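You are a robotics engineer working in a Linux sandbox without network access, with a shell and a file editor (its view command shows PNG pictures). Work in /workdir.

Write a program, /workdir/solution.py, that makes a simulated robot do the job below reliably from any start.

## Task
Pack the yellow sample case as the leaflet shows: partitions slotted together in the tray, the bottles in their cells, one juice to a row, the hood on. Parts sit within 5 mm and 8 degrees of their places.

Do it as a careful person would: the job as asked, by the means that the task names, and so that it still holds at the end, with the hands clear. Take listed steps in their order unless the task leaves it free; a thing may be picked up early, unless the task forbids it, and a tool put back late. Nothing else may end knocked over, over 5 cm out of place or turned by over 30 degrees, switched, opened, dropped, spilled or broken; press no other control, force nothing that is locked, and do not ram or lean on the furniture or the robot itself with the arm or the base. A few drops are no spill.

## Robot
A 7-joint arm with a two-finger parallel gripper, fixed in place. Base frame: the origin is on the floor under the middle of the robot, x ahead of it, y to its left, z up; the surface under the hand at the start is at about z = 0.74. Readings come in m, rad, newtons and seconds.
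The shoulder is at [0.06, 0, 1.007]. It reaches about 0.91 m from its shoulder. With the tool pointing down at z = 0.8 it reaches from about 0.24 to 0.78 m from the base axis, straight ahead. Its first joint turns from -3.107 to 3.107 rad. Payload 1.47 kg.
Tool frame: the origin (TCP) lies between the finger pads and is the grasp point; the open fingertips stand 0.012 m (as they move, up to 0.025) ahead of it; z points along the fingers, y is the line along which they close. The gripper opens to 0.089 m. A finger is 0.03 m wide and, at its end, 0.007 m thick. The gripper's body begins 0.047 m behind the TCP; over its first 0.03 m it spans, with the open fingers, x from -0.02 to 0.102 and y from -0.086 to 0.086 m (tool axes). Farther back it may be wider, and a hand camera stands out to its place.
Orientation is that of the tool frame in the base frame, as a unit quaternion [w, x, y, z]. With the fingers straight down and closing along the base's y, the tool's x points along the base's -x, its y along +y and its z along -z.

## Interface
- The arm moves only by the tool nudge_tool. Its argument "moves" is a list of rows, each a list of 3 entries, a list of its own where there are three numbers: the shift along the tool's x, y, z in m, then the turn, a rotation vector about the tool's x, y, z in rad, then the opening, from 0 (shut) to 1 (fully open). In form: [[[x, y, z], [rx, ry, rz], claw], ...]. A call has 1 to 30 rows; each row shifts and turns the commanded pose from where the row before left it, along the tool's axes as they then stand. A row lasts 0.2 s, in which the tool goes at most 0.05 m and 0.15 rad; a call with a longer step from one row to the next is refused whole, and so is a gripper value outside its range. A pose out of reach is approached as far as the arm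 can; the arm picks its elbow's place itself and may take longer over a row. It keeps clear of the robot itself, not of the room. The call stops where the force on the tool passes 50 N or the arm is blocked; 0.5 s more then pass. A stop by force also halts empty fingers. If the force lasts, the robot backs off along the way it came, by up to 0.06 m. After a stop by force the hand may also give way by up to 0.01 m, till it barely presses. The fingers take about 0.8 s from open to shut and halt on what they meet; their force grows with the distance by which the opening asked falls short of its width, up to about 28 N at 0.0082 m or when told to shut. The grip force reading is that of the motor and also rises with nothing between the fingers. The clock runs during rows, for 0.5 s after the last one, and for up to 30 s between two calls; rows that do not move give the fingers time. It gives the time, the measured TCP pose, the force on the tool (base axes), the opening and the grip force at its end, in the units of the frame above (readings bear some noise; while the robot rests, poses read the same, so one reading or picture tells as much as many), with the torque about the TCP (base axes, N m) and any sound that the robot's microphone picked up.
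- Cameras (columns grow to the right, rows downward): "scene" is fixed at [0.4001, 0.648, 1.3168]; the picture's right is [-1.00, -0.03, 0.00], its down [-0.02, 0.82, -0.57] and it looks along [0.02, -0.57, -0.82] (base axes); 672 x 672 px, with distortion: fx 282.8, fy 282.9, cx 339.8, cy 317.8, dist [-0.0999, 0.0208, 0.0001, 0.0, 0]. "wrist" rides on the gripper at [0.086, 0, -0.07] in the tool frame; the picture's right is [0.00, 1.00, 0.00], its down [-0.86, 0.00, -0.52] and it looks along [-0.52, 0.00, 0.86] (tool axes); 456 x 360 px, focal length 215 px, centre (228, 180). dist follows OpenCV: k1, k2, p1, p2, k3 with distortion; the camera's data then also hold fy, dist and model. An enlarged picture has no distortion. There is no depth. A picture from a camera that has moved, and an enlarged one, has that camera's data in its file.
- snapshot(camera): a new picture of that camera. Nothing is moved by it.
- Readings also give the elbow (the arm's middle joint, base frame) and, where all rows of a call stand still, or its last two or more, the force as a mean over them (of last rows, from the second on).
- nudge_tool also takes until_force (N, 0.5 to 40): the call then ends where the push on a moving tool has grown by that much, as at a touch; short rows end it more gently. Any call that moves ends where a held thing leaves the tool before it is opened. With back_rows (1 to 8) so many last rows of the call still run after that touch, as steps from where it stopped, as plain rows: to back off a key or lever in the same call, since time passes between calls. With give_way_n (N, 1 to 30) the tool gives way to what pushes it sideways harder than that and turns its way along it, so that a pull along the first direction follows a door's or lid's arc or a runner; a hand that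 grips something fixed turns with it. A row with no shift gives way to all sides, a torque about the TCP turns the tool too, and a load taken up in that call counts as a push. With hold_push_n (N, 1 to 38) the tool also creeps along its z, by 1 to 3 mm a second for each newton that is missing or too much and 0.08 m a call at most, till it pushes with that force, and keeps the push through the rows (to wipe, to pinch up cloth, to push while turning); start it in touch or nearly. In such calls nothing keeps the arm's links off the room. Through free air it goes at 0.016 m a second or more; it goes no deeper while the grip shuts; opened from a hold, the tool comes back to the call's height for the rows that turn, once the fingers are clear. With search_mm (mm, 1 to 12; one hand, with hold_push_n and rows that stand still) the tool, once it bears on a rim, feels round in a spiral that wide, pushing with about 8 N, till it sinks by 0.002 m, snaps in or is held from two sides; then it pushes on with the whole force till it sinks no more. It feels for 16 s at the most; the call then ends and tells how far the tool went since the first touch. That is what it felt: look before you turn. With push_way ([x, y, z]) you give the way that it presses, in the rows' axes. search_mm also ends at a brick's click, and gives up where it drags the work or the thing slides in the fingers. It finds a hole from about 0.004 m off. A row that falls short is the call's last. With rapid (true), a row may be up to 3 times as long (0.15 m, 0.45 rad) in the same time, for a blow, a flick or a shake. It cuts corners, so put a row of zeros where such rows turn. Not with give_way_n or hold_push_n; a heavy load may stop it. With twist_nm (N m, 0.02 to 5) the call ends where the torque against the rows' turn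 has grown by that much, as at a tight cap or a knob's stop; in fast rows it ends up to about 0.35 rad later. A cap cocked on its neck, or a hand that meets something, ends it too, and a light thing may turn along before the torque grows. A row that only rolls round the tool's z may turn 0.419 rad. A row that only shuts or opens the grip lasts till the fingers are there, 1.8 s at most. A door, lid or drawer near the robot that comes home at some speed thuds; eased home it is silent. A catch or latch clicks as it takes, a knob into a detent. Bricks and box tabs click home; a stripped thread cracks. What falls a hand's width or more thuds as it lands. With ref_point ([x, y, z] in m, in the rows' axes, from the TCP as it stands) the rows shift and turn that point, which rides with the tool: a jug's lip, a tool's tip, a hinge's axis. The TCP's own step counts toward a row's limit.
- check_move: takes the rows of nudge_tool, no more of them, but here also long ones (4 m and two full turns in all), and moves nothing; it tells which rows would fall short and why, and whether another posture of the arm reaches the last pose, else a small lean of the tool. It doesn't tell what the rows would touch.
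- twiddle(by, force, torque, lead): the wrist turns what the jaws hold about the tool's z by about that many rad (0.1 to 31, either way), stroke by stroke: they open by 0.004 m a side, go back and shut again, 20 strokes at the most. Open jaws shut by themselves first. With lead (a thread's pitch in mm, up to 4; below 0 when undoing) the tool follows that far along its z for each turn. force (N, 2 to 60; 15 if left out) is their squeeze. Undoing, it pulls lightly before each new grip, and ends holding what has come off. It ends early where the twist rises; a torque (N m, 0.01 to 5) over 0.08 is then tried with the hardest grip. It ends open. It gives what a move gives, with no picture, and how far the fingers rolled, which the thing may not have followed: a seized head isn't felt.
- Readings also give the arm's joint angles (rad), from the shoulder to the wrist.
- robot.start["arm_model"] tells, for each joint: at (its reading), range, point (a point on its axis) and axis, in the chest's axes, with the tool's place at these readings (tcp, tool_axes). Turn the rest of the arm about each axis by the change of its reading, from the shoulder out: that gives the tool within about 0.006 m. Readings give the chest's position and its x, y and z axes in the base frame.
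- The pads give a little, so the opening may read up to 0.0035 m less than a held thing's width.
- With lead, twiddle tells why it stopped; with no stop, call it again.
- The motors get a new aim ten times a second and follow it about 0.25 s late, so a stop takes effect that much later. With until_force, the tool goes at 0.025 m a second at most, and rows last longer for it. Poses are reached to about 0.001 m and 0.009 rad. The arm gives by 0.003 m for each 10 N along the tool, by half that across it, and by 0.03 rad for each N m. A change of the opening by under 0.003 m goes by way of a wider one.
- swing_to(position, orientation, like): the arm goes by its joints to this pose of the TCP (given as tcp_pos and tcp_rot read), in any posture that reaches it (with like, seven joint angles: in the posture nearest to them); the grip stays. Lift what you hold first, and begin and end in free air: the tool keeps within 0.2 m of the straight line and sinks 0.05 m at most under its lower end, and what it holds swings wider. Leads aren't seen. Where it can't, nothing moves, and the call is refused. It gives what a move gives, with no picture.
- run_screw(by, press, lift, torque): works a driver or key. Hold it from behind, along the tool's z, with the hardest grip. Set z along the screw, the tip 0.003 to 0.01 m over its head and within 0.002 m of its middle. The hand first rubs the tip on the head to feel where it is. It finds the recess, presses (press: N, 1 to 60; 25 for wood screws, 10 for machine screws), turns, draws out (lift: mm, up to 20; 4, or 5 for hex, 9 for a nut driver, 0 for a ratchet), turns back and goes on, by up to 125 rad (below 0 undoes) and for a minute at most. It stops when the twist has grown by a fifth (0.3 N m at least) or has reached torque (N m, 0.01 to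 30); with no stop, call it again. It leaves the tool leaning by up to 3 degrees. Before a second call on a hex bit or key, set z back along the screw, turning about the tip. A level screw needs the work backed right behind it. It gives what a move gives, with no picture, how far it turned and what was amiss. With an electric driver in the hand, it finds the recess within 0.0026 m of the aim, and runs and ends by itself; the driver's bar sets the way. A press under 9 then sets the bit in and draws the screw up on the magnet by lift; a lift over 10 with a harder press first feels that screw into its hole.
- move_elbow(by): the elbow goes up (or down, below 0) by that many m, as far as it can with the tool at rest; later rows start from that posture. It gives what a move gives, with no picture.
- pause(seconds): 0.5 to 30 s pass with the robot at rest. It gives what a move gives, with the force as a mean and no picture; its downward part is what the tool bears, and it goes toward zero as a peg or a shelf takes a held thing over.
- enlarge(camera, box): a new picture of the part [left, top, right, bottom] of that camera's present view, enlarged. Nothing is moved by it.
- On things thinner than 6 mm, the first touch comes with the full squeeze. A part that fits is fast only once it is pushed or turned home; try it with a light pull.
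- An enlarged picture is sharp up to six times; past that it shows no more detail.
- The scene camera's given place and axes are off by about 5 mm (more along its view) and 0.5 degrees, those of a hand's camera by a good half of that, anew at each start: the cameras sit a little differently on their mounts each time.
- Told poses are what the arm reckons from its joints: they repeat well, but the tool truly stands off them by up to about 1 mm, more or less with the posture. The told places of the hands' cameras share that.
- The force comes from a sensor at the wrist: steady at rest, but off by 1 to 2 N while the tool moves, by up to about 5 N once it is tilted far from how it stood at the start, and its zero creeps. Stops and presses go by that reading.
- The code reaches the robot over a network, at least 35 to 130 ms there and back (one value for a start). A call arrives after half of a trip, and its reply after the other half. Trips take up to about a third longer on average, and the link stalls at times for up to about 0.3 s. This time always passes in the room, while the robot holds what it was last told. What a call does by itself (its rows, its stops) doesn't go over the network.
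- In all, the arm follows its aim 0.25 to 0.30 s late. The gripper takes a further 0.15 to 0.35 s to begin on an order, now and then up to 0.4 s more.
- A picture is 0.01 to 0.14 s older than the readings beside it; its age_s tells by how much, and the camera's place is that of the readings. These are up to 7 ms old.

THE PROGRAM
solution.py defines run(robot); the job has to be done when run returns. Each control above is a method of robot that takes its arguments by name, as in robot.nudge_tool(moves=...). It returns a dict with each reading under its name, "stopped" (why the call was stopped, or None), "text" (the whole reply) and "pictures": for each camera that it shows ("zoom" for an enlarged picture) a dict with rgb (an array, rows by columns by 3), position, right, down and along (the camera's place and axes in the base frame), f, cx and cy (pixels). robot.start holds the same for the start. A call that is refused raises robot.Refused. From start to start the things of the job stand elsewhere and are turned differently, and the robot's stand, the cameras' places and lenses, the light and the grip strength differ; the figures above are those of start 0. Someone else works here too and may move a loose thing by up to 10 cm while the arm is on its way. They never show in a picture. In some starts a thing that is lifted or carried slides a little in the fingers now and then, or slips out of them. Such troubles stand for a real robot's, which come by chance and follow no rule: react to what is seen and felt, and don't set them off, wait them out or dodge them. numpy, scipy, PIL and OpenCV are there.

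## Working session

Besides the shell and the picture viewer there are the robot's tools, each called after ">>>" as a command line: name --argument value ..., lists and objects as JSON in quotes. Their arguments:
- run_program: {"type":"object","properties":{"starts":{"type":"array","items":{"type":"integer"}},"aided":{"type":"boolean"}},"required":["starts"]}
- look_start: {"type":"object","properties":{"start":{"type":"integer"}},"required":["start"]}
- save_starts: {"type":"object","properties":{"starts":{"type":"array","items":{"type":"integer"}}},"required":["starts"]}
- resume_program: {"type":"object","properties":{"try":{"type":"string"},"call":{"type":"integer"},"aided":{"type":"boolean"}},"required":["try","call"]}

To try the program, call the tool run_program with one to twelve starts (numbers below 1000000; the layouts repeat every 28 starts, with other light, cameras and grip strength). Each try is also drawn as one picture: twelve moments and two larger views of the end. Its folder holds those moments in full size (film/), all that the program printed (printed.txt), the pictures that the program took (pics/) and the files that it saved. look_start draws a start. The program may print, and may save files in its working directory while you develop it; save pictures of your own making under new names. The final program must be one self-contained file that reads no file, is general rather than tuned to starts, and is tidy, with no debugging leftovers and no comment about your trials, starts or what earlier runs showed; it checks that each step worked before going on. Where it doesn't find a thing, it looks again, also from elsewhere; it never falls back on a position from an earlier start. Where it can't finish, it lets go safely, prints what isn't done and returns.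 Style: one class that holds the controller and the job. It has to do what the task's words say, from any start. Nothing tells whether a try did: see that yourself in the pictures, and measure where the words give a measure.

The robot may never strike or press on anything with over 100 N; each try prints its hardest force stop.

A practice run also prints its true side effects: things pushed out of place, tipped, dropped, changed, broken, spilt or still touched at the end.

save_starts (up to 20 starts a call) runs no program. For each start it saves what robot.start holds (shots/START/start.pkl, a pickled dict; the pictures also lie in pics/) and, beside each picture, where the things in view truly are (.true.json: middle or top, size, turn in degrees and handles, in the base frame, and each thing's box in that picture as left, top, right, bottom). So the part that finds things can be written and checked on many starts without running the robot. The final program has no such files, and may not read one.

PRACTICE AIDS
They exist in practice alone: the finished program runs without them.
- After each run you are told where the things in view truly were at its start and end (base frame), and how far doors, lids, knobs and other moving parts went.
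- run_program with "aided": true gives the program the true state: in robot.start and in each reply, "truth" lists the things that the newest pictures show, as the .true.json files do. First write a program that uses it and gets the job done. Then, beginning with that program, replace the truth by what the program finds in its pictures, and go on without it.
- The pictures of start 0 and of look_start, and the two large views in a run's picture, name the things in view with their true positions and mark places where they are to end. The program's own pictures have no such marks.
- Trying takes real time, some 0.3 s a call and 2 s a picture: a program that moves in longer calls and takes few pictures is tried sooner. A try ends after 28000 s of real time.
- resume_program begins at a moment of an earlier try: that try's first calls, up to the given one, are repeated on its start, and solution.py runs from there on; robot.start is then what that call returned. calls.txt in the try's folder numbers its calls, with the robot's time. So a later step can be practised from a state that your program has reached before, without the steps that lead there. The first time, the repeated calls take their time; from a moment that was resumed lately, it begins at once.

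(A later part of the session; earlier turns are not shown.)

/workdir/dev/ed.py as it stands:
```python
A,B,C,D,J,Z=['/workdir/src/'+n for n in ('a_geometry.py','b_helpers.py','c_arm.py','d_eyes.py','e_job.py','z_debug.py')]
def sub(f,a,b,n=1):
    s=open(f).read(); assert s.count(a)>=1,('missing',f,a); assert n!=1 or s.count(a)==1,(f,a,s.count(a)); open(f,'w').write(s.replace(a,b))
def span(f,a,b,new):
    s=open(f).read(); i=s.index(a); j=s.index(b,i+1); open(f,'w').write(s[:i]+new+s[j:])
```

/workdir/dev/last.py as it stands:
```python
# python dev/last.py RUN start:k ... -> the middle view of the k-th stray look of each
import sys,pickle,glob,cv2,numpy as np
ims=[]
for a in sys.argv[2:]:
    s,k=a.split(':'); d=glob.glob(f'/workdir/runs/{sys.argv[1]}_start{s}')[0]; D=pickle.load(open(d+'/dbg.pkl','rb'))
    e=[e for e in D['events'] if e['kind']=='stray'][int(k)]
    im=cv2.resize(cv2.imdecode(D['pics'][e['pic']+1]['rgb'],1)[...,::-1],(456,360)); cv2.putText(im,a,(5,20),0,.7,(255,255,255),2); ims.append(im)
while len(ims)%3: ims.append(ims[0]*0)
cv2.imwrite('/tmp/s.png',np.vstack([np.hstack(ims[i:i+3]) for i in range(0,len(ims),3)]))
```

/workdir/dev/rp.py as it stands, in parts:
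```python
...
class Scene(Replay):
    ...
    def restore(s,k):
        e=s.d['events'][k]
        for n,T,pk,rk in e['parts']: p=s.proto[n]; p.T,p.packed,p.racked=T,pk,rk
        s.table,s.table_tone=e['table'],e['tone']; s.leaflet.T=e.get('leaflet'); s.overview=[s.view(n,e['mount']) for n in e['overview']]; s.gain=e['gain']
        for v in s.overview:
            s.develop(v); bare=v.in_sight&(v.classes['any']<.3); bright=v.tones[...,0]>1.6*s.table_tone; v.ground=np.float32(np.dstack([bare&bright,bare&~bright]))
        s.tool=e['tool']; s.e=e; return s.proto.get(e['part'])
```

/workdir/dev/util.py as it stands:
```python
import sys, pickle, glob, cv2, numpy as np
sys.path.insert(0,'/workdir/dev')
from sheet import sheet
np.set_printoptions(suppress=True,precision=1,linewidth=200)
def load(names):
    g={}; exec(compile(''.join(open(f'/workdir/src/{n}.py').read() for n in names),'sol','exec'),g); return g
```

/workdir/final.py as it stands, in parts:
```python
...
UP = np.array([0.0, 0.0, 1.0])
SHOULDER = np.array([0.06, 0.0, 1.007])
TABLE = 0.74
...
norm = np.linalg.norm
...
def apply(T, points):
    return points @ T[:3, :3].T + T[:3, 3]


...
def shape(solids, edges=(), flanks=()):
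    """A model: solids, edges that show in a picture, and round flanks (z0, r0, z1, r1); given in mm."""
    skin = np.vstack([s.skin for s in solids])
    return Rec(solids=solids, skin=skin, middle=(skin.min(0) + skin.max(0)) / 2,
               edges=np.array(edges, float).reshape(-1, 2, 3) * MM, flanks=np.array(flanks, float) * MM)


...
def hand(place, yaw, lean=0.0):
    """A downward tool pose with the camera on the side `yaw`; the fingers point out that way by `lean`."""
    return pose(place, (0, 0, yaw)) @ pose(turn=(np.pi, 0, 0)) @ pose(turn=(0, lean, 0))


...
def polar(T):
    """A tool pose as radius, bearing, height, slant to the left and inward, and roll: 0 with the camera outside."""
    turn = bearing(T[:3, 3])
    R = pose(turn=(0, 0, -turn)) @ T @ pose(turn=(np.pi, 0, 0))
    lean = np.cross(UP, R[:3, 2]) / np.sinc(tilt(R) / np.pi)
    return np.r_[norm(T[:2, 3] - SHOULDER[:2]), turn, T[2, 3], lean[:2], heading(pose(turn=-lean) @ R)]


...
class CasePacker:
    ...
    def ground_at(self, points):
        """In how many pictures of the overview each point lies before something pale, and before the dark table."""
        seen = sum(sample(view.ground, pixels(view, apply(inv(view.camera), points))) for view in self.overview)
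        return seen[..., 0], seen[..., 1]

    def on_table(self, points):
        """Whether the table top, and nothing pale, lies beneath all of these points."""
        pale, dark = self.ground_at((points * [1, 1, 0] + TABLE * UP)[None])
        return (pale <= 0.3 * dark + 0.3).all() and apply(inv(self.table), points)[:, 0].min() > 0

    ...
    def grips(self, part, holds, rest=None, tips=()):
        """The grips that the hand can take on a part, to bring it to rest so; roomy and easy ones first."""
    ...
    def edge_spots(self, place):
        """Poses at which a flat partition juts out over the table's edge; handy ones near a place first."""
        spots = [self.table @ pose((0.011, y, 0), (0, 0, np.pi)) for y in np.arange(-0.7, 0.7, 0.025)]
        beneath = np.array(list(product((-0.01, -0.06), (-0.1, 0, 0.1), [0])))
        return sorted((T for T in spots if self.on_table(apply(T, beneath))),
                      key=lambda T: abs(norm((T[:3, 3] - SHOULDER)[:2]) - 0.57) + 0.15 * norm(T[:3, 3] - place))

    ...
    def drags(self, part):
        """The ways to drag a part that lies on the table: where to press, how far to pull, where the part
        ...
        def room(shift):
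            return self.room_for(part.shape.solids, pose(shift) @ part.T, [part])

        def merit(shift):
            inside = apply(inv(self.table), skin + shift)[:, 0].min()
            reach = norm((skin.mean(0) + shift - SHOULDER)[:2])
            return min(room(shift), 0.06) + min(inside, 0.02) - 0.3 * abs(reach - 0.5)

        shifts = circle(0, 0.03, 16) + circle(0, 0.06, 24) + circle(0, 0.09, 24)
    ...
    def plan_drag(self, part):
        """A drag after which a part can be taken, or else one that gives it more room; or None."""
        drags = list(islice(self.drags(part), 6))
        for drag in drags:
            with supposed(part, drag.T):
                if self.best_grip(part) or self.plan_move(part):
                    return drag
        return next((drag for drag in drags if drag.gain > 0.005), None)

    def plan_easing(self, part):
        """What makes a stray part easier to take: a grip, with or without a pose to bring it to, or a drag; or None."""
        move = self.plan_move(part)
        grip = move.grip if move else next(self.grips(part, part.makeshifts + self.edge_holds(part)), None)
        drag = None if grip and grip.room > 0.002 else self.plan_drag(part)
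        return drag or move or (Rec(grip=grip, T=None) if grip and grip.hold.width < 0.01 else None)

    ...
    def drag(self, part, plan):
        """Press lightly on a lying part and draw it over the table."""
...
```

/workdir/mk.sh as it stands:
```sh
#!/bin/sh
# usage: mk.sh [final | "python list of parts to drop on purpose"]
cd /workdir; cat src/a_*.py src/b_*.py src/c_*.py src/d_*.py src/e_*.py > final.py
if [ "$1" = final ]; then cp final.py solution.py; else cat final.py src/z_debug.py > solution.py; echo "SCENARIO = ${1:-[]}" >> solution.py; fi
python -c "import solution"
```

>>> run_program --starts '[330,347,348,349,437,438,439,440]' --aided true

```text
start 330: the program ran to its end; ended at 1687 s after 1002 calls; force stops 0; side effects: none; picture: runs/058_start330/film.png
truly, at the start (base frame, m): shelf tray middle [0.207, 0.586, 0.765], turned 53.0 degrees; long partition middle [0.093, 0.732, 0.786], turned -58.0 degrees; short partition middle [0.011, 0.68, 0.786], turned -58.0 degrees; short partition middle [0.052, 0.706, 0.786], turned -58.0 degrees; orange juice bottle middle [0.382, 0.613, 0.796], turned -128.0 degrees; orange juice bottle middle [0.178, 0.748, 0.796], turned -68.0 degrees; orange juice bottle middle [0.447, 0.482, 0.796], turned 133.0 degrees; apple juice bottle middle [0.277, 0.406, 0.796], turned -166.0 degrees; apple juice bottle middle [0.363, 0.458, 0.796], turned -61.0 degrees; apple juice bottle middle [0.401, 0.535, 0.796], turned 171.0 degrees; case hood middle [0.563, 0.342, 0.805], turned -81.0 degrees
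truly, at the end (base frame, m): shelf tray middle [0.207, 0.587, 0.765], turned 53.0 degrees; long partition middle [0.206, 0.587, 0.783], turned 53.0 degrees; short partition middle [0.221, 0.606, 0.783], turned -37.0 degrees; short partition middle [0.192, 0.568, 0.783], turned -37.0 degrees; orange juice bottle middle [0.518, 0.147, 0.796], turned -173.0 degrees; orange juice bottle middle [0.374, 0.29, 0.796], turned -106.0 degrees; orange juice bottle middle [0.447, 0.482, 0.796], turned 133.0 degrees; apple juice bottle middle [0.277, 0.406, 0.796], turned -166.0 degrees; apple juice bottle middle [0.363, 0.458, 0.796], turned -61.0 degrees; apple juice bottle middle [0.401, 0.535, 0.796], turned 171.0 degrees; case hood middle [0.563, 0.342, 0.805], turned -81.0 degrees; leaflet middle [0.467, 0.748, 0.873], turned -48.0 degrees
truly, parts that move: pump button slides from 0 (shut) to 4 (open) mm: -0 at the start, -0 to -0 on the way, -0 at the end
the holder stands the other way round; looking again
test drop; looking again
the long partition slipped out of the fingers; looking again
the long partition slipped out of the fingers; looking again
test drop; looking again
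the short partition 2 slipped out of the fingers; looking again
the short partition 2 cannot be taken; looking again
stop

start 347: the program ran to its end; ended at 538 s after 351 calls; force stops 0; side effects: none; picture: runs/058_start347/film.png
truly, at the start (base frame, m): shelf tray middle [0.305, 0.449, 0.765], turned 69.0 degrees; long partition middle [0.139, 0.669, 0.786], turned -18.0 degrees; short partition middle [0.109, 0.578, 0.786], turned -18.0 degrees; short partition middle [0.124, 0.623, 0.786], turned -18.0 degrees; orange juice bottle middle [0.035, 0.743, 0.796], turned -154.0 degrees; orange juice bottle middle [0.294, 0.647, 0.796], turned -43.0 degrees; orange juice bottle middle [0.389, 0.594, 0.796], turned 56.0 degrees; apple juice bottle middle [0.384, 0.23, 0.796], turned -89.0 degrees; apple juice bottle middle [0.236, 0.576, 0.796], turned -170.0 degrees; apple juice bottle middle [0.441, 0.527, 0.796], turned -132.0 degrees; case hood middle [0.56, 0.324, 0.805], turned 38.0 degrees
truly, at the end (base frame, m): shelf tray middle [0.304, 0.45, 0.765], turned 70.0 degrees; long partition middle [0.304, 0.45, 0.783], turned -110.0 degrees; short partition middle [0.313, 0.472, 0.783], turned 159.0 degrees; short partition middle [0.296, 0.428, 0.783], turned 160.0 degrees; orange juice bottle middle [0.035, 0.743, 0.796], turned -154.0 degrees; orange juice bottle middle [0.294, 0.647, 0.796], turned -43.0 degrees; orange juice bottle middle [0.389, 0.594, 0.796], turned 56.0 degrees; apple juice bottle middle [0.384, 0.23, 0.796], turned -89.0 degrees; apple juice bottle middle [0.236, 0.576, 0.796], turned -170.0 degrees; apple juice bottle middle [0.441, 0.527, 0.796], turned -132.0 degrees; case hood middle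 [0.56, 0.324, 0.805], turned 38.0 degrees; partition holder middle [0.124, 0.622, 0.752], turned -20.0 degrees; leaflet middle [0.493, 0.71, 0.873], turned -49.0 degrees
truly, parts that move: pump button slides from 0 (shut) to 4 (open) mm: -0 at the start, -0 to -0 on the way, -0 at the end
test drop; looking again
test drop; looking again
stop

start 348: the program ran to its end; ended at 611 s after 412 calls; force stops 0; side effects: none; picture: runs/058_start348/film.png
truly, at the start (base frame, m): shelf tray middle [0.348, 0.407, 0.765], turned -46.0 degrees; long partition middle [0.122, 0.652, 0.786], turned -45.0 degrees; short partition middle [0.054, 0.584, 0.786], turned -45.0 degrees; short partition middle [0.088, 0.618, 0.786], turned -45.0 degrees; orange juice bottle middle [0.192, 0.373, 0.796], turned -173.0 degrees; orange juice bottle middle [0.022, 0.531, 0.796], turned -30.0 degrees; orange juice bottle middle [0.187, 0.711, 0.796], turned 84.0 degrees; apple juice bottle middle [0.451, 0.269, 0.796], turned 108.0 degrees; apple juice bottle middle [0.277, 0.302, 0.796], turned -178.0 degrees; apple juice bottle middle [0.149, 0.471, 0.796], turned -70.0 degrees; case hood middle [0.542, 0.155, 0.805], turned -86.0 degrees; partition holder middle [0.087, 0.617, 0.752], turned -45.0 degrees
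truly, at the end (base frame, m): shelf tray middle [0.347, 0.407, 0.765], turned -46.0 degrees; long partition middle [0.347, 0.407, 0.783], turned -46.0 degrees; short partition middle [0.364, 0.39, 0.783], turned 44.0 degrees; short partition middle [0.33, 0.424, 0.783], turned -136.0 degrees; orange juice bottle middle [0.192, 0.373, 0.796], turned -173.0 degrees; orange juice bottle middle [0.022, 0.531, 0.796], turned -30.0 degrees; orange juice bottle middle [0.187, 0.711, 0.796], turned 84.0 degrees; apple juice bottle middle [0.451, 0.269, 0.796], turned 108.0 degrees; apple juice bottle middle [0.277, 0.302, 0.796], turned -178.0 degrees; apple juice bottle middle [0.149, 0.471, 0.796], turned -70.0 degrees; case hood middle [0.542, 0.155, 0.805], turned -86.0 degrees; leaflet middle [0.585, 0.566, 0.873], turned -33.0 degrees; partition holder middle [0.087, 0.617, 0.752], turned -45.0 degrees
test drop; looking again
test drop; looking again
the short partition 2 slipped out of the fingers; looking again
the fingers missed the short partition 2; looking again
stop

start 349: the program ran to its end; ended at 1123 s after 680 calls; force stops 0; side effects: none; picture: runs/058_start349/film.png
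truly, at the start (base frame, m): shelf tray middle [0.372, 0.543, 0.765], turned -35.0 degrees; long partition middle [0.242, 0.765, 0.786], turned -23.0 degrees; short partition middle [0.205, 0.677, 0.786], turned -23.0 degrees; short partition middle [0.224, 0.721, 0.786], turned -23.0 degrees; orange juice bottle middle [0.359, 0.342, 0.796], turned 24.0 degrees; orange juice bottle middle [0.282, 0.479, 0.796], turned -167.0 degrees; orange juice bottle middle [0.079, 0.655, 0.796], turned -109.0 degrees; apple juice bottle middle [0.522, 0.32, 0.796], turned 126.0 degrees; apple juice bottle middle [0.584, 0.468, 0.796], turned -138.0 degrees; apple juice bottle middle [0.495, 0.592, 0.796], turned 43.0 degrees; case hood middle [0.692, 0.207, 0.805], turned -98.0 degrees
truly, at the end (base frame, m): shelf tray middle [0.371, 0.543, 0.765], turned -35.0 degrees; long partition middle [0.371, 0.543, 0.783], turned 145.0 degrees; short partition middle [0.392, 0.708, 0.741], turned 23.0 degrees; short partition middle [0.391, 0.529, 0.783], turned -125.0 degrees; orange juice bottle middle [0.359, 0.342, 0.796], turned 24.0 degrees; orange juice bottle middle [0.282, 0.479, 0.796], turned -167.0 degrees; orange juice bottle middle [0.079, 0.655, 0.796], turned -109.0 degrees; apple juice bottle middle [0.522, 0.32, 0.796], turned 126.0 degrees; apple juice bottle middle [0.584, 0.468, 0.796], turned -138.0 degrees; apple juice bottle middle [0.176, 0.555, 0.796], turned 67.0 degrees; case hood middle [0.692, 0.207, 0.805], turned -98.0 degrees
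test drop; looking again
test drop; looking again
there is no way to get at the short partition 2; looking again
there is no way to get at the short partition 2; looking again
there is no way to get at the short partition 2; looking again
there is no way to get at the short partition 2; looking again
there is no way to get at the short partition 2; looking again
there is no way to get at the short partition 2; looking again
there is no way to get at the short partition 2; looking again
there is no way to get at the short partition 2; looking again
there is no way to get at the short partition 2; looking again
there is no way to get at the short partition 2; looking again
stop too many troubles

start 437: the program ran to its end; ended at 758 s after 487 calls; force stops 0; side effects: none; picture: runs/058_start437/film.png
truly, at the start (base frame, m): shelf tray middle [0.299, 0.439, 0.765], turned 157.0 degrees; long partition middle [0.143, 0.729, 0.786], turned -51.0 degrees; short partition middle [0.068, 0.669, 0.786], turned -51.0 degrees; short partition middle [0.106, 0.699, 0.786], turned -51.0 degrees; orange juice bottle middle [0.205, 0.577, 0.796], turned -180.0 degrees; orange juice bottle middle [0.018, 0.611, 0.796], turned -44.0 degrees; orange juice bottle middle [0.337, 0.583, 0.796], turned 135.0 degrees; apple juice bottle middle [0.209, 0.361, 0.796], turned -105.0 degrees; apple juice bottle middle [0.081, 0.503, 0.796], turned 13.0 degrees; apple juice bottle middle [0.403, 0.286, 0.796], turned -79.0 degrees; case hood middle [0.583, 0.178, 0.805], turned -147.0 degrees; leaflet middle [0.604, 0.574, 0.873], turned -55.0 degrees
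truly, at the end (base frame, m): shelf tray middle [0.299, 0.442, 0.765], turned 156.0 degrees; long partition middle [0.298, 0.442, 0.783], turned 156.0 degrees; short partition middle [0.32, 0.433, 0.783], turned -114.0 degrees; short partition middle [0.277, 0.451, 0.783], turned -114.0 degrees; orange juice bottle middle [0.205, 0.577, 0.796], turned -180.0 degrees; orange juice bottle middle [0.019, 0.611, 0.796], turned -44.0 degrees; orange juice bottle middle [0.337, 0.583, 0.796], turned 135.0 degrees; apple juice bottle middle [0.209, 0.361, 0.796], turned -105.0 degrees; apple juice bottle middle [0.081, 0.503, 0.796], turned 13.0 degrees; apple juice bottle middle [0.403, 0.286, 0.796], turned -79.0 degrees; case hood middle [0.583, 0.178, 0.805], turned -147.0 degrees; leaflet middle [0.604, 0.574, 0.873], turned -55.0 degrees; partition holder middle [0.113, 0.705, 0.752], turned -50.0 degrees
test drop; looking again
test drop; looking again
the short partition 2 slipped out of the fingers; looking again
the short partition 2 slipped out of the fingers; looking again
stop

start 438: the program ran to its end; ended at 1405 s after 836 calls; force stops 0; side effects: none; picture: runs/058_start438/film.png
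truly, at the start (base frame, m): shelf tray middle [0.512, 0.157, 0.765], turned -85.0 degrees; long partition middle [0.459, 0.408, 0.786], turned -87.0 degrees; short partition middle [0.363, 0.403, 0.786], turned -87.0 degrees; short partition middle [0.411, 0.405, 0.786], turned -87.0 degrees; orange juice bottle middle [0.387, 0.301, 0.796], turned -139.0 degrees; orange juice bottle middle [0.64, 0.486, 0.796], turned -117.0 degrees; orange juice bottle middle [0.495, 0.011, 0.796], turned -76.0 degrees; apple juice bottle middle [0.34, -0.132, 0.796], turned 4.0 degrees; apple juice bottle middle [0.382, 0.196, 0.796], turned 35.0 degrees; apple juice bottle middle [0.537, 0.284, 0.796], turned -115.0 degrees; case hood middle [0.597, -0.195, 0.805], turned 70.0 degrees
truly, at the end (base frame, m): shelf tray middle [0.512, 0.157, 0.765], turned -85.0 degrees; long partition middle [0.513, 0.157, 0.783], turned -85.0 degrees; short partition middle [0.514, 0.134, 0.783], turned 5.0 degrees; short partition middle [0.51, 0.181, 0.783], turned -175.0 degrees; orange juice bottle middle [0.387, 0.301, 0.796], turned -139.0 degrees; orange juice bottle middle [0.64, 0.486, 0.796], turned -117.0 degrees; orange juice bottle middle [0.495, 0.011, 0.796], turned -76.0 degrees; apple juice bottle middle [0.34, -0.132, 0.796], turned 4.0 degrees; apple juice bottle middle [0.382, 0.196, 0.796], turned 35.0 degrees; apple juice bottle middle [0.537, 0.284, 0.796], turned -115.0 degrees; case hood middle [0.597, -0.195, 0.805], turned 70.0 degrees; leaflet middle [0.786, 0.163, 0.873], turned -100.0 degrees; partition holder middle [0.409, 0.405, 0.752], turned -88.0 degrees
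test drop; looking again
test drop; looking again
the fingers missed the short partition 2; looking again
there is no way to get at the short partition 2; looking again
there is no way to get at the short partition 2; looking again
there is no way to get at the short partition 2; looking again
there is no way to get at the short partition 2; looking again
there is no way to get at the short partition 2; looking again
there is no way to get at the short partition 2; looking again
there is no way to get at the short partition 2; looking again
stop

start 439: the program ran to its end; ended at 888 s after 546 calls; force stops 0; side effects: none; picture: runs/058_start439/film.png
truly, at the start (base frame, m): shelf tray middle [0.421, 0.438, 0.765], turned -54.0 degrees; long partition middle [0.164, 0.671, 0.786], turned -37.0 degrees; short partition middle [0.105, 0.595, 0.786], turned -37.0 degrees; short partition middle [0.135, 0.633, 0.786], turned -37.0 degrees; orange juice bottle middle [0.199, 0.551, 0.796], turned 21.0 degrees; orange juice bottle middle [0.518, 0.289, 0.796], turned 163.0 degrees; orange juice bottle middle [0.273, 0.668, 0.796], turned -125.0 degrees; apple juice bottle middle [0.276, 0.425, 0.796], turned -102.0 degrees; apple juice bottle middle [0.347, 0.288, 0.796], turned 133.0 degrees; apple juice bottle middle [0.507, 0.499, 0.796], turned 33.0 degrees; case hood middle [0.625, 0.171, 0.805], turned 175.0 degrees; partition holder middle [0.134, 0.632, 0.752], turned -37.0 degrees
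truly, at the end (base frame, m): shelf tray middle [0.422, 0.438, 0.765], turned -54.0 degrees; long partition middle [0.422, 0.437, 0.783], turned 125.0 degrees; short partition middle [0.436, 0.418, 0.783], turned -145.0 degrees; short partition middle [0.408, 0.457, 0.783], turned -144.0 degrees; orange juice bottle middle [0.199, 0.551, 0.796], turned 21.0 degrees; orange juice bottle middle [0.518, 0.289, 0.796], turned 163.0 degrees; orange juice bottle middle [0.273, 0.668, 0.796], turned -125.0 degrees; apple juice bottle middle [0.276, 0.425, 0.796], turned -102.0 degrees; apple juice bottle middle [0.347, 0.288, 0.796], turned 133.0 degrees; apple juice bottle middle [0.507, 0.499, 0.796], turned 33.0 degrees; case hood middle [0.625, 0.171, 0.805], turned 175.0 degrees; leaflet middle [0.673, 0.553, 0.873], turned -45.0 degrees; partition holder middle [0.134, 0.632, 0.752], turned -38.0 degrees
test drop; looking again
the arm met something on its way; looking again
the long partition slipped out of the fingers; looking again
test drop; looking again
stop

start 440: the program ran to its end; ended at 492 s after 318 calls; force stops 0; side effects: none; picture: runs/058_start440/film.png
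truly, at the start (base frame, m): shelf tray middle [0.253, 0.65, 0.765], turned -52.0 degrees; long partition middle [0.121, 0.641, 0.786], turned -35.0 degrees; short partition middle [0.067, 0.562, 0.786], turned -35.0 degrees; short partition middle [0.094, 0.601, 0.786], turned -35.0 degrees; orange juice bottle middle [0.024, 0.484, 0.796], turned 99.0 degrees; orange juice bottle middle [0.324, 0.347, 0.796], turned -110.0 degrees; orange juice bottle middle [0.285, 0.454, 0.796], turned -36.0 degrees; apple juice bottle middle [0.139, 0.423, 0.796], turned 6.0 degrees; apple juice bottle middle [0.35, 0.25, 0.796], turned 147.0 degrees; apple juice bottle middle [0.443, 0.409, 0.796], turned 117.0 degrees; case hood middle [0.66, 0.225, 0.805], turned 133.0 degrees; partition holder middle [0.093, 0.6, 0.752], turned -35.0 degrees
truly, at the end (base frame, m): shelf tray middle [0.252, 0.649, 0.765], turned -52.0 degrees; long partition middle [0.252, 0.649, 0.783], turned -52.0 degrees; short partition middle [0.237, 0.668, 0.783], turned 38.0 degrees; short partition middle [0.267, 0.629, 0.783], turned -139.0 degrees; orange juice bottle middle [0.024, 0.484, 0.796], turned 99.0 degrees; orange juice bottle middle [0.293, 0.444, 0.796], turned -52.0 degrees; apple juice bottle middle [0.139, 0.423, 0.796], turned 6.0 degrees; apple juice bottle middle [0.443, 0.409, 0.796], turned 117.0 degrees; case hood middle [0.66, 0.225, 0.805], turned 133.0 degrees; partition holder middle [0.092, 0.598, 0.752], turned -35.0 degrees; leaflet middle [0.536, 0.654, 0.873], turned -54.0 degrees
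truly, parts that move: pump button slides from 0 (shut) to 4 (open) mm: -0 at the start, -0 to -0 on the way, -0 at the end
test drop; looking again
test drop; looking again
stop
```

```bash
cd /workdir && for s in 349 438; do echo == $s; awk '/test drop short/{f=1} f' runs/058_start$s/log.txt | grep "NOTE\|TROUBLE" | sed 's/short partition/sp/; s/ q \[.*//; s/ERR.*//; s/\[.f.*//' | cut -c1-110 | awk 'NR<=10 || /drag|grasp|set_down/' | head -18; done; cat dev/t17.py
```

```text
== 349
NOTE test drop sp 2 [ 377.8  550.7 1020.7]
TROUBLE t324 test drop ['put_in']
NOTE stray e5 sp 2 [453, 641, 743] t91 h-158 
NOTE ease e6 sp 2 t374
NOTE set_down apple bottle 1 [177.5 555.1 740. ] tilt 0 slant 9
NOTE stray e7 sp 2 [453, 641, 743] t91 h-158 
NOTE ease e8 sp 2 t438
NOTE drag sp 2 [-53.  53.   0.] slant 25
NOTE stray e9 sp 2 [411, 688, 743] t91 h-156 
NOTE ease e10 sp 2 t494
NOTE drag sp 2 [-26.5  26.5   0. ] slant 25
== 438
NOTE test drop sp 2 [ 527.7  165.9 1032.4]
TROUBLE t318 test drop ['put_in']
NOTE stray e6 sp 2 [639, 205, 742] t90 h-1 
NOTE ease e7 sp 2 t370
NOTE  grasp sp 2 slant 0 roll -0.39 stretch 0.509 w 80.0 F 6.4 z 755.4 [0.1 0.3 2.7]
NOTE set_down sp 2 [ 354.1 -336.6  741.5] tilt 90 slant 0
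NOTE stray e8 sp 2 [314, -337, 742] t91 h-90 
NOTE  grasp sp 2 slant 66 roll -0.44 stretch 0.331 w 24.8 F 0.0 z 775.2 [0.9 0.5 0. ]
TROUBLE t453 the fingers missed the sp 2 
NOTE stray e10 sp 2 [387, -405, 742] t90 h-91 
NOTE drag sp 2 [ 0. 75.  0.] slant 0
NOTE drag sp 2 [ 14.4 -34.6   0. ] slant 0
NOTE drag sp 2 [-14.4  34.6   0. ] slant 0
NOTE drag sp 2 [ 34.6 -14.4   0. ] slant 0
NOTE drag sp 2 [-37.5   0.    0. ] slant 0
NOTE drag sp 2 [34.6 14.4  0. ] slant 0
NOTE drag sp 2 [-26.5 -26.5   0. ] slant 0
NOTE  grasp sp 2 slant 0 roll -0.75 stretch 0.427 w 80.0 F 5.7 z 755.6 [0.  0.2 2.7]
# replay 'ease' events (RUN_startN:k,k ...): what would be planned now
from rp import *
np.set_printoptions(precision=0,suppress=True,linewidth=200)
class S(Scene):
    def joints_allow(s,T): return True
    def move_bottle_from(s,pts): print('   move bottle',min(norm((pts-b.T[:3,3])[:,:2],axis=1).min() for b in s.standing_bottles()).round(3))
    def slide_holder(s,shift,but=()): print('   slide',shift*1e3,s.way_free(shift,but))
for a in sys.argv[1:]:
    run,ks=a.split(':'); r=S(run); ev=[k for k,e in enumerate(r.d['events']) if e['kind']=='ease']
    for k in ks.split(','):
      for r.mishaps in (0,2):
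        p=r.restore(ev[int(k)])
        if p.racked: continue
        t=time.time(); g=r.plan_easing(p)
        print(run[-3:],k,r.mishaps,p.name,apply(p.T,p.shape.middle)*1e3,'%.1fs'%(time.time()-t),g and ('grip w%.0f room %.0f'%(g.grip.hold.width*1e3,g.grip.room*1e3) if g.grip else ('drag',g.pull*1e3,round(slant(g.tool)/DEG))),flush=True)
        if g is None:
            try: r.make_room(p)
            except RuntimeError as e: print('   ',e)
```

```bash
cd /workdir && export OMP_NUM_THREADS=1 && python dev/last.py 058 349:2 349:1 2>&1 | tail -1; grep -n "stray e" runs/058_start438/log.txt | tail -12 | head -3 | cut -c1-120; grep "^  f.* short partition 2  \[" runs/058_start438/log.txt | cut -c1-50 | tail -12 | head -3
```

```text
105:NOTE stray e20 short partition 2 [401, -373, 742] t90 h-90 ERR [-0.2  1.  -0.3] yaw 0.0 tilt 90.5/90 f41
112:NOTE stray e23 short partition 2 [401, -373, 742] t91 h-91 ERR [-0.2  1.2 -0.3] yaw 0.0 tilt 91.2/90 f42
119:NOTE stray e26 short partition 2 [401, -373, 742] t91 h-91 ERR [-0.4  1.4 -0.3] yaw 0.0 tilt 91.4/90 f43
  f42 t794 short partition 2  [97, 98, 99] 0.98 d 
  f43 t855 short partition 2  [106, 107, 108] 0.98
  f44 t904 short partition 2  [109, 110, 111] 0.96
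```

View /workdir/runs/058_start349/film.png

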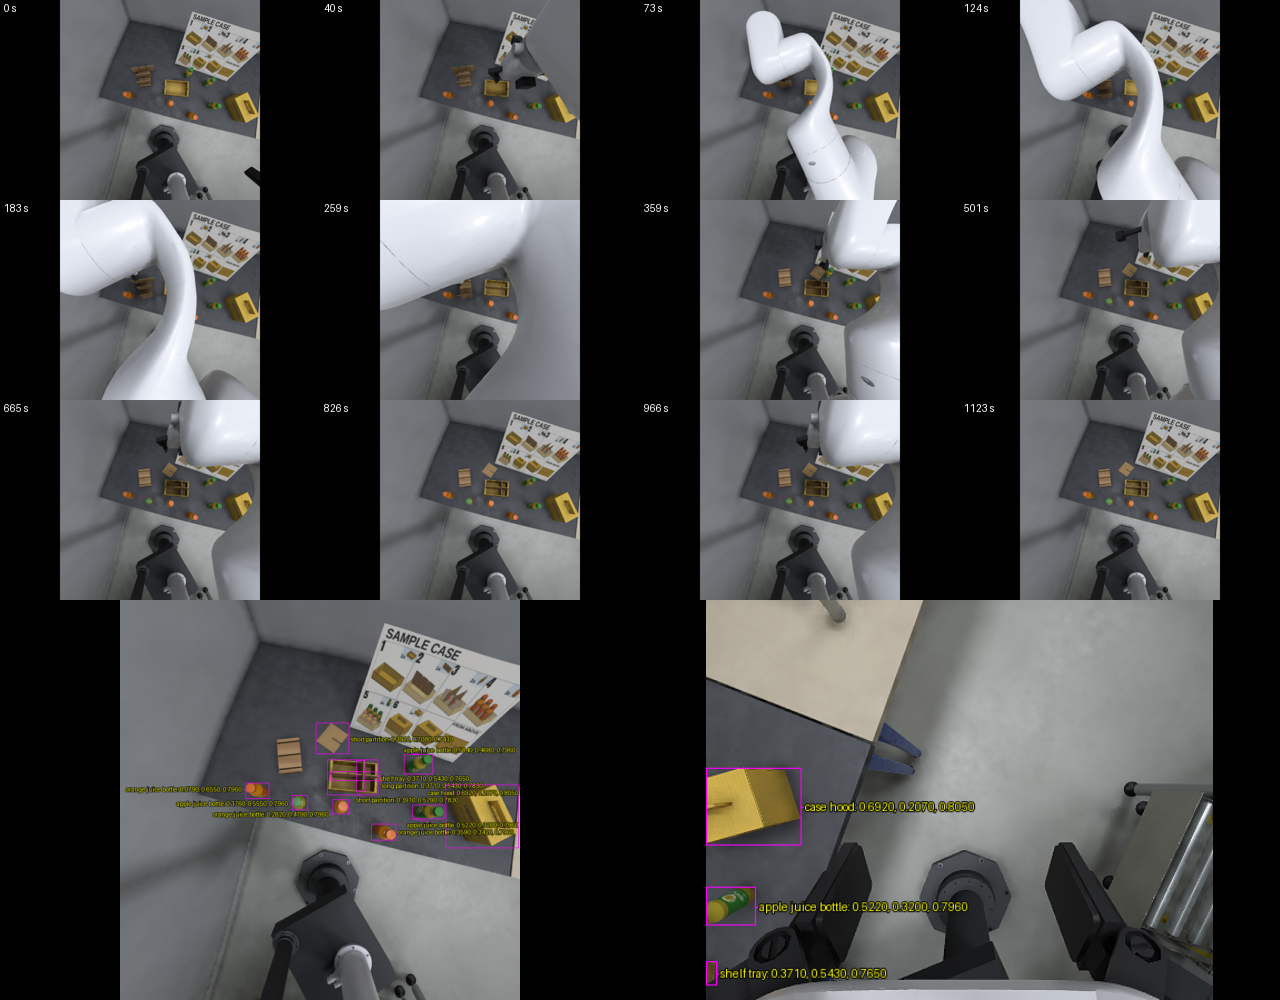

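```bash
cd /workdir/dev && export OMP_NUM_THREADS=1 && cat > t20.py <<'E'
from rp import *
np.set_printoptions(precision=0,suppress=True,linewidth=200)
class S(Scene):
    def joints_allow(s,T): return True
for run,k in (('058_start349',15),('058_start438',21)):
    r=S(run); k=next(i for i,e in enumerate(r.d['events']) if i>=k and e['kind']=='ease'); p=r.restore(k); r.mishaps=1
    skin=apply(p.T,p.shape.skin)
    print(run,k,apply(p.T,p.shape.middle)*1e3,'on table',r.on_table(skin),'edge grips',len(list(r.grips(p,p.edge_holds))),'spots',len(r.edge_spots(p.T[:3,3])))
    pale,dark=r.ground_at((skin*[1,1,0]+TABLE*UP)[None]); print('  pale',pale.max(),'dark',dark.min(),dark.max())
    for d in islice(r.drags(p),6): print('   ',d.pull*1e3,'%.4f'%d.gain)
E
python t20.py
```

```text
058_start349 16 [411. 688. 743.] on table True edge grips 0 spots 46
  pale 0.0 dark 0.0 4.0
    [-27.  27.   0.] 0.0031
    [-72.  19.   0.] 0.0003
    [-35.  14.   0.] -0.0029
    [ 14. -35.   0.] -0.0029
    [-37.  65.   0.] -0.0040
    [-65.  37.   0.] -0.0047
058_start438 21 [ 401. -373.  742.] on table False edge grips 20 spots 39
  pale 2.0 dark 0.0 1.9589844
    [-38.   0.   0.] -0.0024
    [ 0. 38.  0.] -0.0030
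    [-35.  14.   0.] -0.0046
    [-14.  35.   0.] -0.0049
    [-27.  27.   0.] -0.0054
    [ -0. -38.   0.] -0.0067
```

```bash
cd /workdir && cat > /tmp/e6.py <<'E'
from ed import *
sub(J,'''            reach = norm((skin.mean(0) + shift - SHOULDER)[:2])
            return min(room(shift), 0.06) + min(inside, 0.02) - 0.3 * abs(reach - 0.5)
''','''            reach, turn = polar(hand(skin.mean(0) + shift, 0))[:2]
            outlying = max(reach - 0.68, 0) + 0.3 * abs(turn - np.clip(turn, *self.ARC))
            return min(room(shift), 0.06) + min(inside, 0.02) - 0.3 * abs(reach - 0.5) - outlying
''')
sub(J,"if drag.gain > 0.005), None)","if drag.gain > 0.005 - 0.004 * self.mishaps), None)")
sub(J,'''"""A drag after which a part can be taken, or else one that gives it more room; or None."""''','''"""A drag after which a part can be taken, or else one that brings it to a better place; or None."""''')
E
PYTHONPATH=dev python /tmp/e6.py && ./mk.sh && cd dev && export OMP_NUM_THREADS=1 && cat > t20.py <<'E'
from rp import *
np.set_printoptions(precision=0,suppress=True,linewidth=200)
class S(Scene):
    def joints_allow(s,T): return True
for run,k in (('058_start349',7),('058_start349',15),('058_start438',10),('058_start438',21)):
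    r=S(run); k=next(i for i,e in enumerate(r.d['events']) if i>=k and e['kind']=='ease'); p=r.restore(k); r.mishaps=0
    print(run,k,end=': ')
    for n in range(7):
        g=r.plan_easing(p); print(apply(p.T,p.shape.middle)[:2]*1e3,end=' ')
        if g is None: r.mishaps+=1; print('none',end=' '); continue
        if g.grip: print('grip',g.T is not None,end=''); break
        p.T=g.T
    print()
E
python t20.py
```

```text
058_start349 8: [453. 641.] [474. 620.] [446. 631.] none [446. 631.] none [446. 631.] none [446. 631.] none [446. 631.] 
058_start349 16: [411. 688.] [441. 636.] none [441. 636.] none [441. 636.] none [441. 636.] [469. 624.] [511. 582.] grip True
058_start438 11: [ 387. -405.] [ 387. -345.] grip True
058_start438 21: [ 401. -373.] [ 401. -343.] none [ 401. -343.] none [ 401. -343.] none [ 401. -343.] [ 413. -370.] [ 401. -343.] 
```

```bash
cd /workdir && ./mk.sh final && wc -l solution.py final.py && awk 'length>120' solution.py | wc -l && cmp solution.py final.py; grep -n -i -E "debug|trial|start [0-9]|open\(|pickle|truth|TODO|imwrite|\.save" solution.py | head -20; sed -n 1,140p solution.py
```

```text
  1618 solution.py
  1618 final.py
  3236 total
0
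1549:    def tray_is_open(self):
1556:        if part is self.hood and self.tray_is_open() and not self.check_packed():
"""Pack the sample case: partitions, two rows of bottles, hood.

The parts are found in pictures of the hand camera by fitting models of their shapes. Right before a part
goes in, it is measured in the fingers, in the same picture as the tray. Lengths are in metres unless a
name or a remark says mm; poses are 4 x 4 matrices in the base frame.
"""
from contextlib import ExitStack, contextmanager, suppress
from functools import lru_cache
from itertools import islice, product
from types import SimpleNamespace as Rec

import cv2
import numpy as np
from scipy.ndimage import gaussian_filter1d
from scipy.spatial import ConvexHull, cKDTree
from scipy.spatial.transform import Rotation

MM = 0.001
DEG = np.pi / 180
UP = np.array([0.0, 0.0, 1.0])
SHOULDER = np.array([0.06, 0.0, 1.007])
TABLE = 0.74
PRESSING = 0.024  # the opening at which the fingertips sit astride a lying bottle
inv = np.linalg.inv
norm = np.linalg.norm


def unit(v):
    return v / norm(v, axis=-1, keepdims=True)


def pose(place=(0, 0, 0), turn=(0, 0, 0)):
    T = np.eye(4)
    T[:3, :3] = Rotation.from_rotvec(turn).as_matrix()
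    T[:3, 3] = place
    return T


def turn_of(T):
    """The rotation vector of a pose."""
    return Rotation.from_matrix(T[:3, :3]).as_rotvec()


def apply(T, points):
    return points @ T[:3, :3].T + T[:3, 3]


def heading(T):
    return np.arctan2(T[1, 0], T[0, 0])


def tilt(T):
    """How far a part is from upright."""
    return np.arccos(np.clip(T[2, 2], -1, 1))


def slant(tool):
    """How far the tool is from pointing straight down."""
    return np.pi - tilt(tool)


def raised(T, by):
    return pose(by * UP) @ T


def solid(corners, skin):
    """A convex body: its corners, the planes that bound it and points spread over its surface."""
    corners = np.array(corners, float) * MM
    planes = np.unique(ConvexHull(corners).equations.round(7), axis=0)
    return Rec(corners=corners, planes=planes, skin=np.array(skin, float) * MM)


def box(xs, ys, zs):
    """A solid box between two limits on each axis; given in mm."""
    grid = product(*(np.linspace(a, b, int(abs(b - a) / 8) + 2) for a, b in (xs, ys, zs)))
    skin = [p for p in grid if p[0] in xs or p[1] in ys or p[2] in zs]
    return solid(list(product(xs, ys, zs)), skin)


def circle(z, radius, count):
    return [(radius * np.cos(a), radius * np.sin(a), z) for a in np.arange(count) * 2 * np.pi / count]


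def cone(z0, r0, z1, r1):
    """A round solid between two heights, each with its radius; given in mm."""
    levels = np.linspace((z0, r0), (z1, r1), int((z1 - z0) / 8) + 2)
    return solid(circle(z0, r0, 24) + circle(z1, r1, 24), [p for z, r in levels for p in circle(z, r, 14)])


def loop(points):
    """The edges that lead round through the points."""
    return list(zip(points, points[1:] + points[:1]))


def rectangle(xs, ys, z):
    return loop([(xs[0], ys[0], z), (xs[1], ys[0], z), (xs[1], ys[1], z), (xs[0], ys[1], z)])


def box_edges(xs, ys, zs):
    posts = [((x, y, zs[0]), (x, y, zs[1])) for x in xs for y in ys]
    return rectangle(xs, ys, zs[0]) + rectangle(xs, ys, zs[1]) + posts


def shape(solids, edges=(), flanks=()):
    """A model: solids, edges that show in a picture, and round flanks (z0, r0, z1, r1); given in mm."""
    skin = np.vstack([s.skin for s in solids])
    return Rec(solids=solids, skin=skin, middle=(skin.min(0) + skin.max(0)) / 2,
               edges=np.array(edges, float).reshape(-1, 2, 3) * MM, flanks=np.array(flanks, float) * MM)


def card_shape(profile, spans):
    """A partition, 3 mm thick, from its outline (x, z) and the boxes (xs, zs) that fill it."""
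    edges = [e for y in (-1.5, 1.5) for e in loop([(x, y, z) for x, z in profile])]
    edges += [((x, -1.5, z), (x, 1.5, z)) for x, z in profile]
    return shape([box(xs, (-1.5, 1.5), zs) for xs, zs in spans], edges)


def mirrored(half):
    """A symmetric outline from its right half."""
    return half + [(-x, z) for x, z in reversed(half)]


def tray_shape():
    solids = [box((-79, 79), (-50, 50), (0, 3))]
    edges = box_edges((-78.9, 78.9), (-49.9, 49.9), (0.5, 49.9))
    rim = []
    for s in (1, -1):
        solids += [box((-79, 79), (47 * s, 50 * s), (0, 50)), box((76 * s, 79 * s), (-47, 47), (0, 50))]
        solids += [box((70.5 * s, 76 * s), ys, (0, 50)) for ys in ((-47, -2.2), (2.2, 47))]
        half = [(70.3, -46.6), (70.3, -2.2), (75.8, -2.2), (75.8, 2.2), (70.3, 2.2), (70.3, 46.6)]
        rim += [(x * s, y * s, 49.9) for x, y in half]
    return shape(solids, edges + loop(rim))


def bottle_shape():
    flanks = [(3, 21, 72.5, 21), (72.5, 21, 93, 11.5), (98.5, 14, 111.7, 14)]
    rings = [(2.5, 20.7), (18, 21), (63.8, 21), (72.5, 21), (111.7, 13.8)]
    return shape([cone(0, 21, 72.5, 21), cone(72.5, 21, 95, 11), cone(95, 14, 112, 14)],
                 [e for z, r in rings for e in loop(circle(z, r, 48))], flanks)
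```

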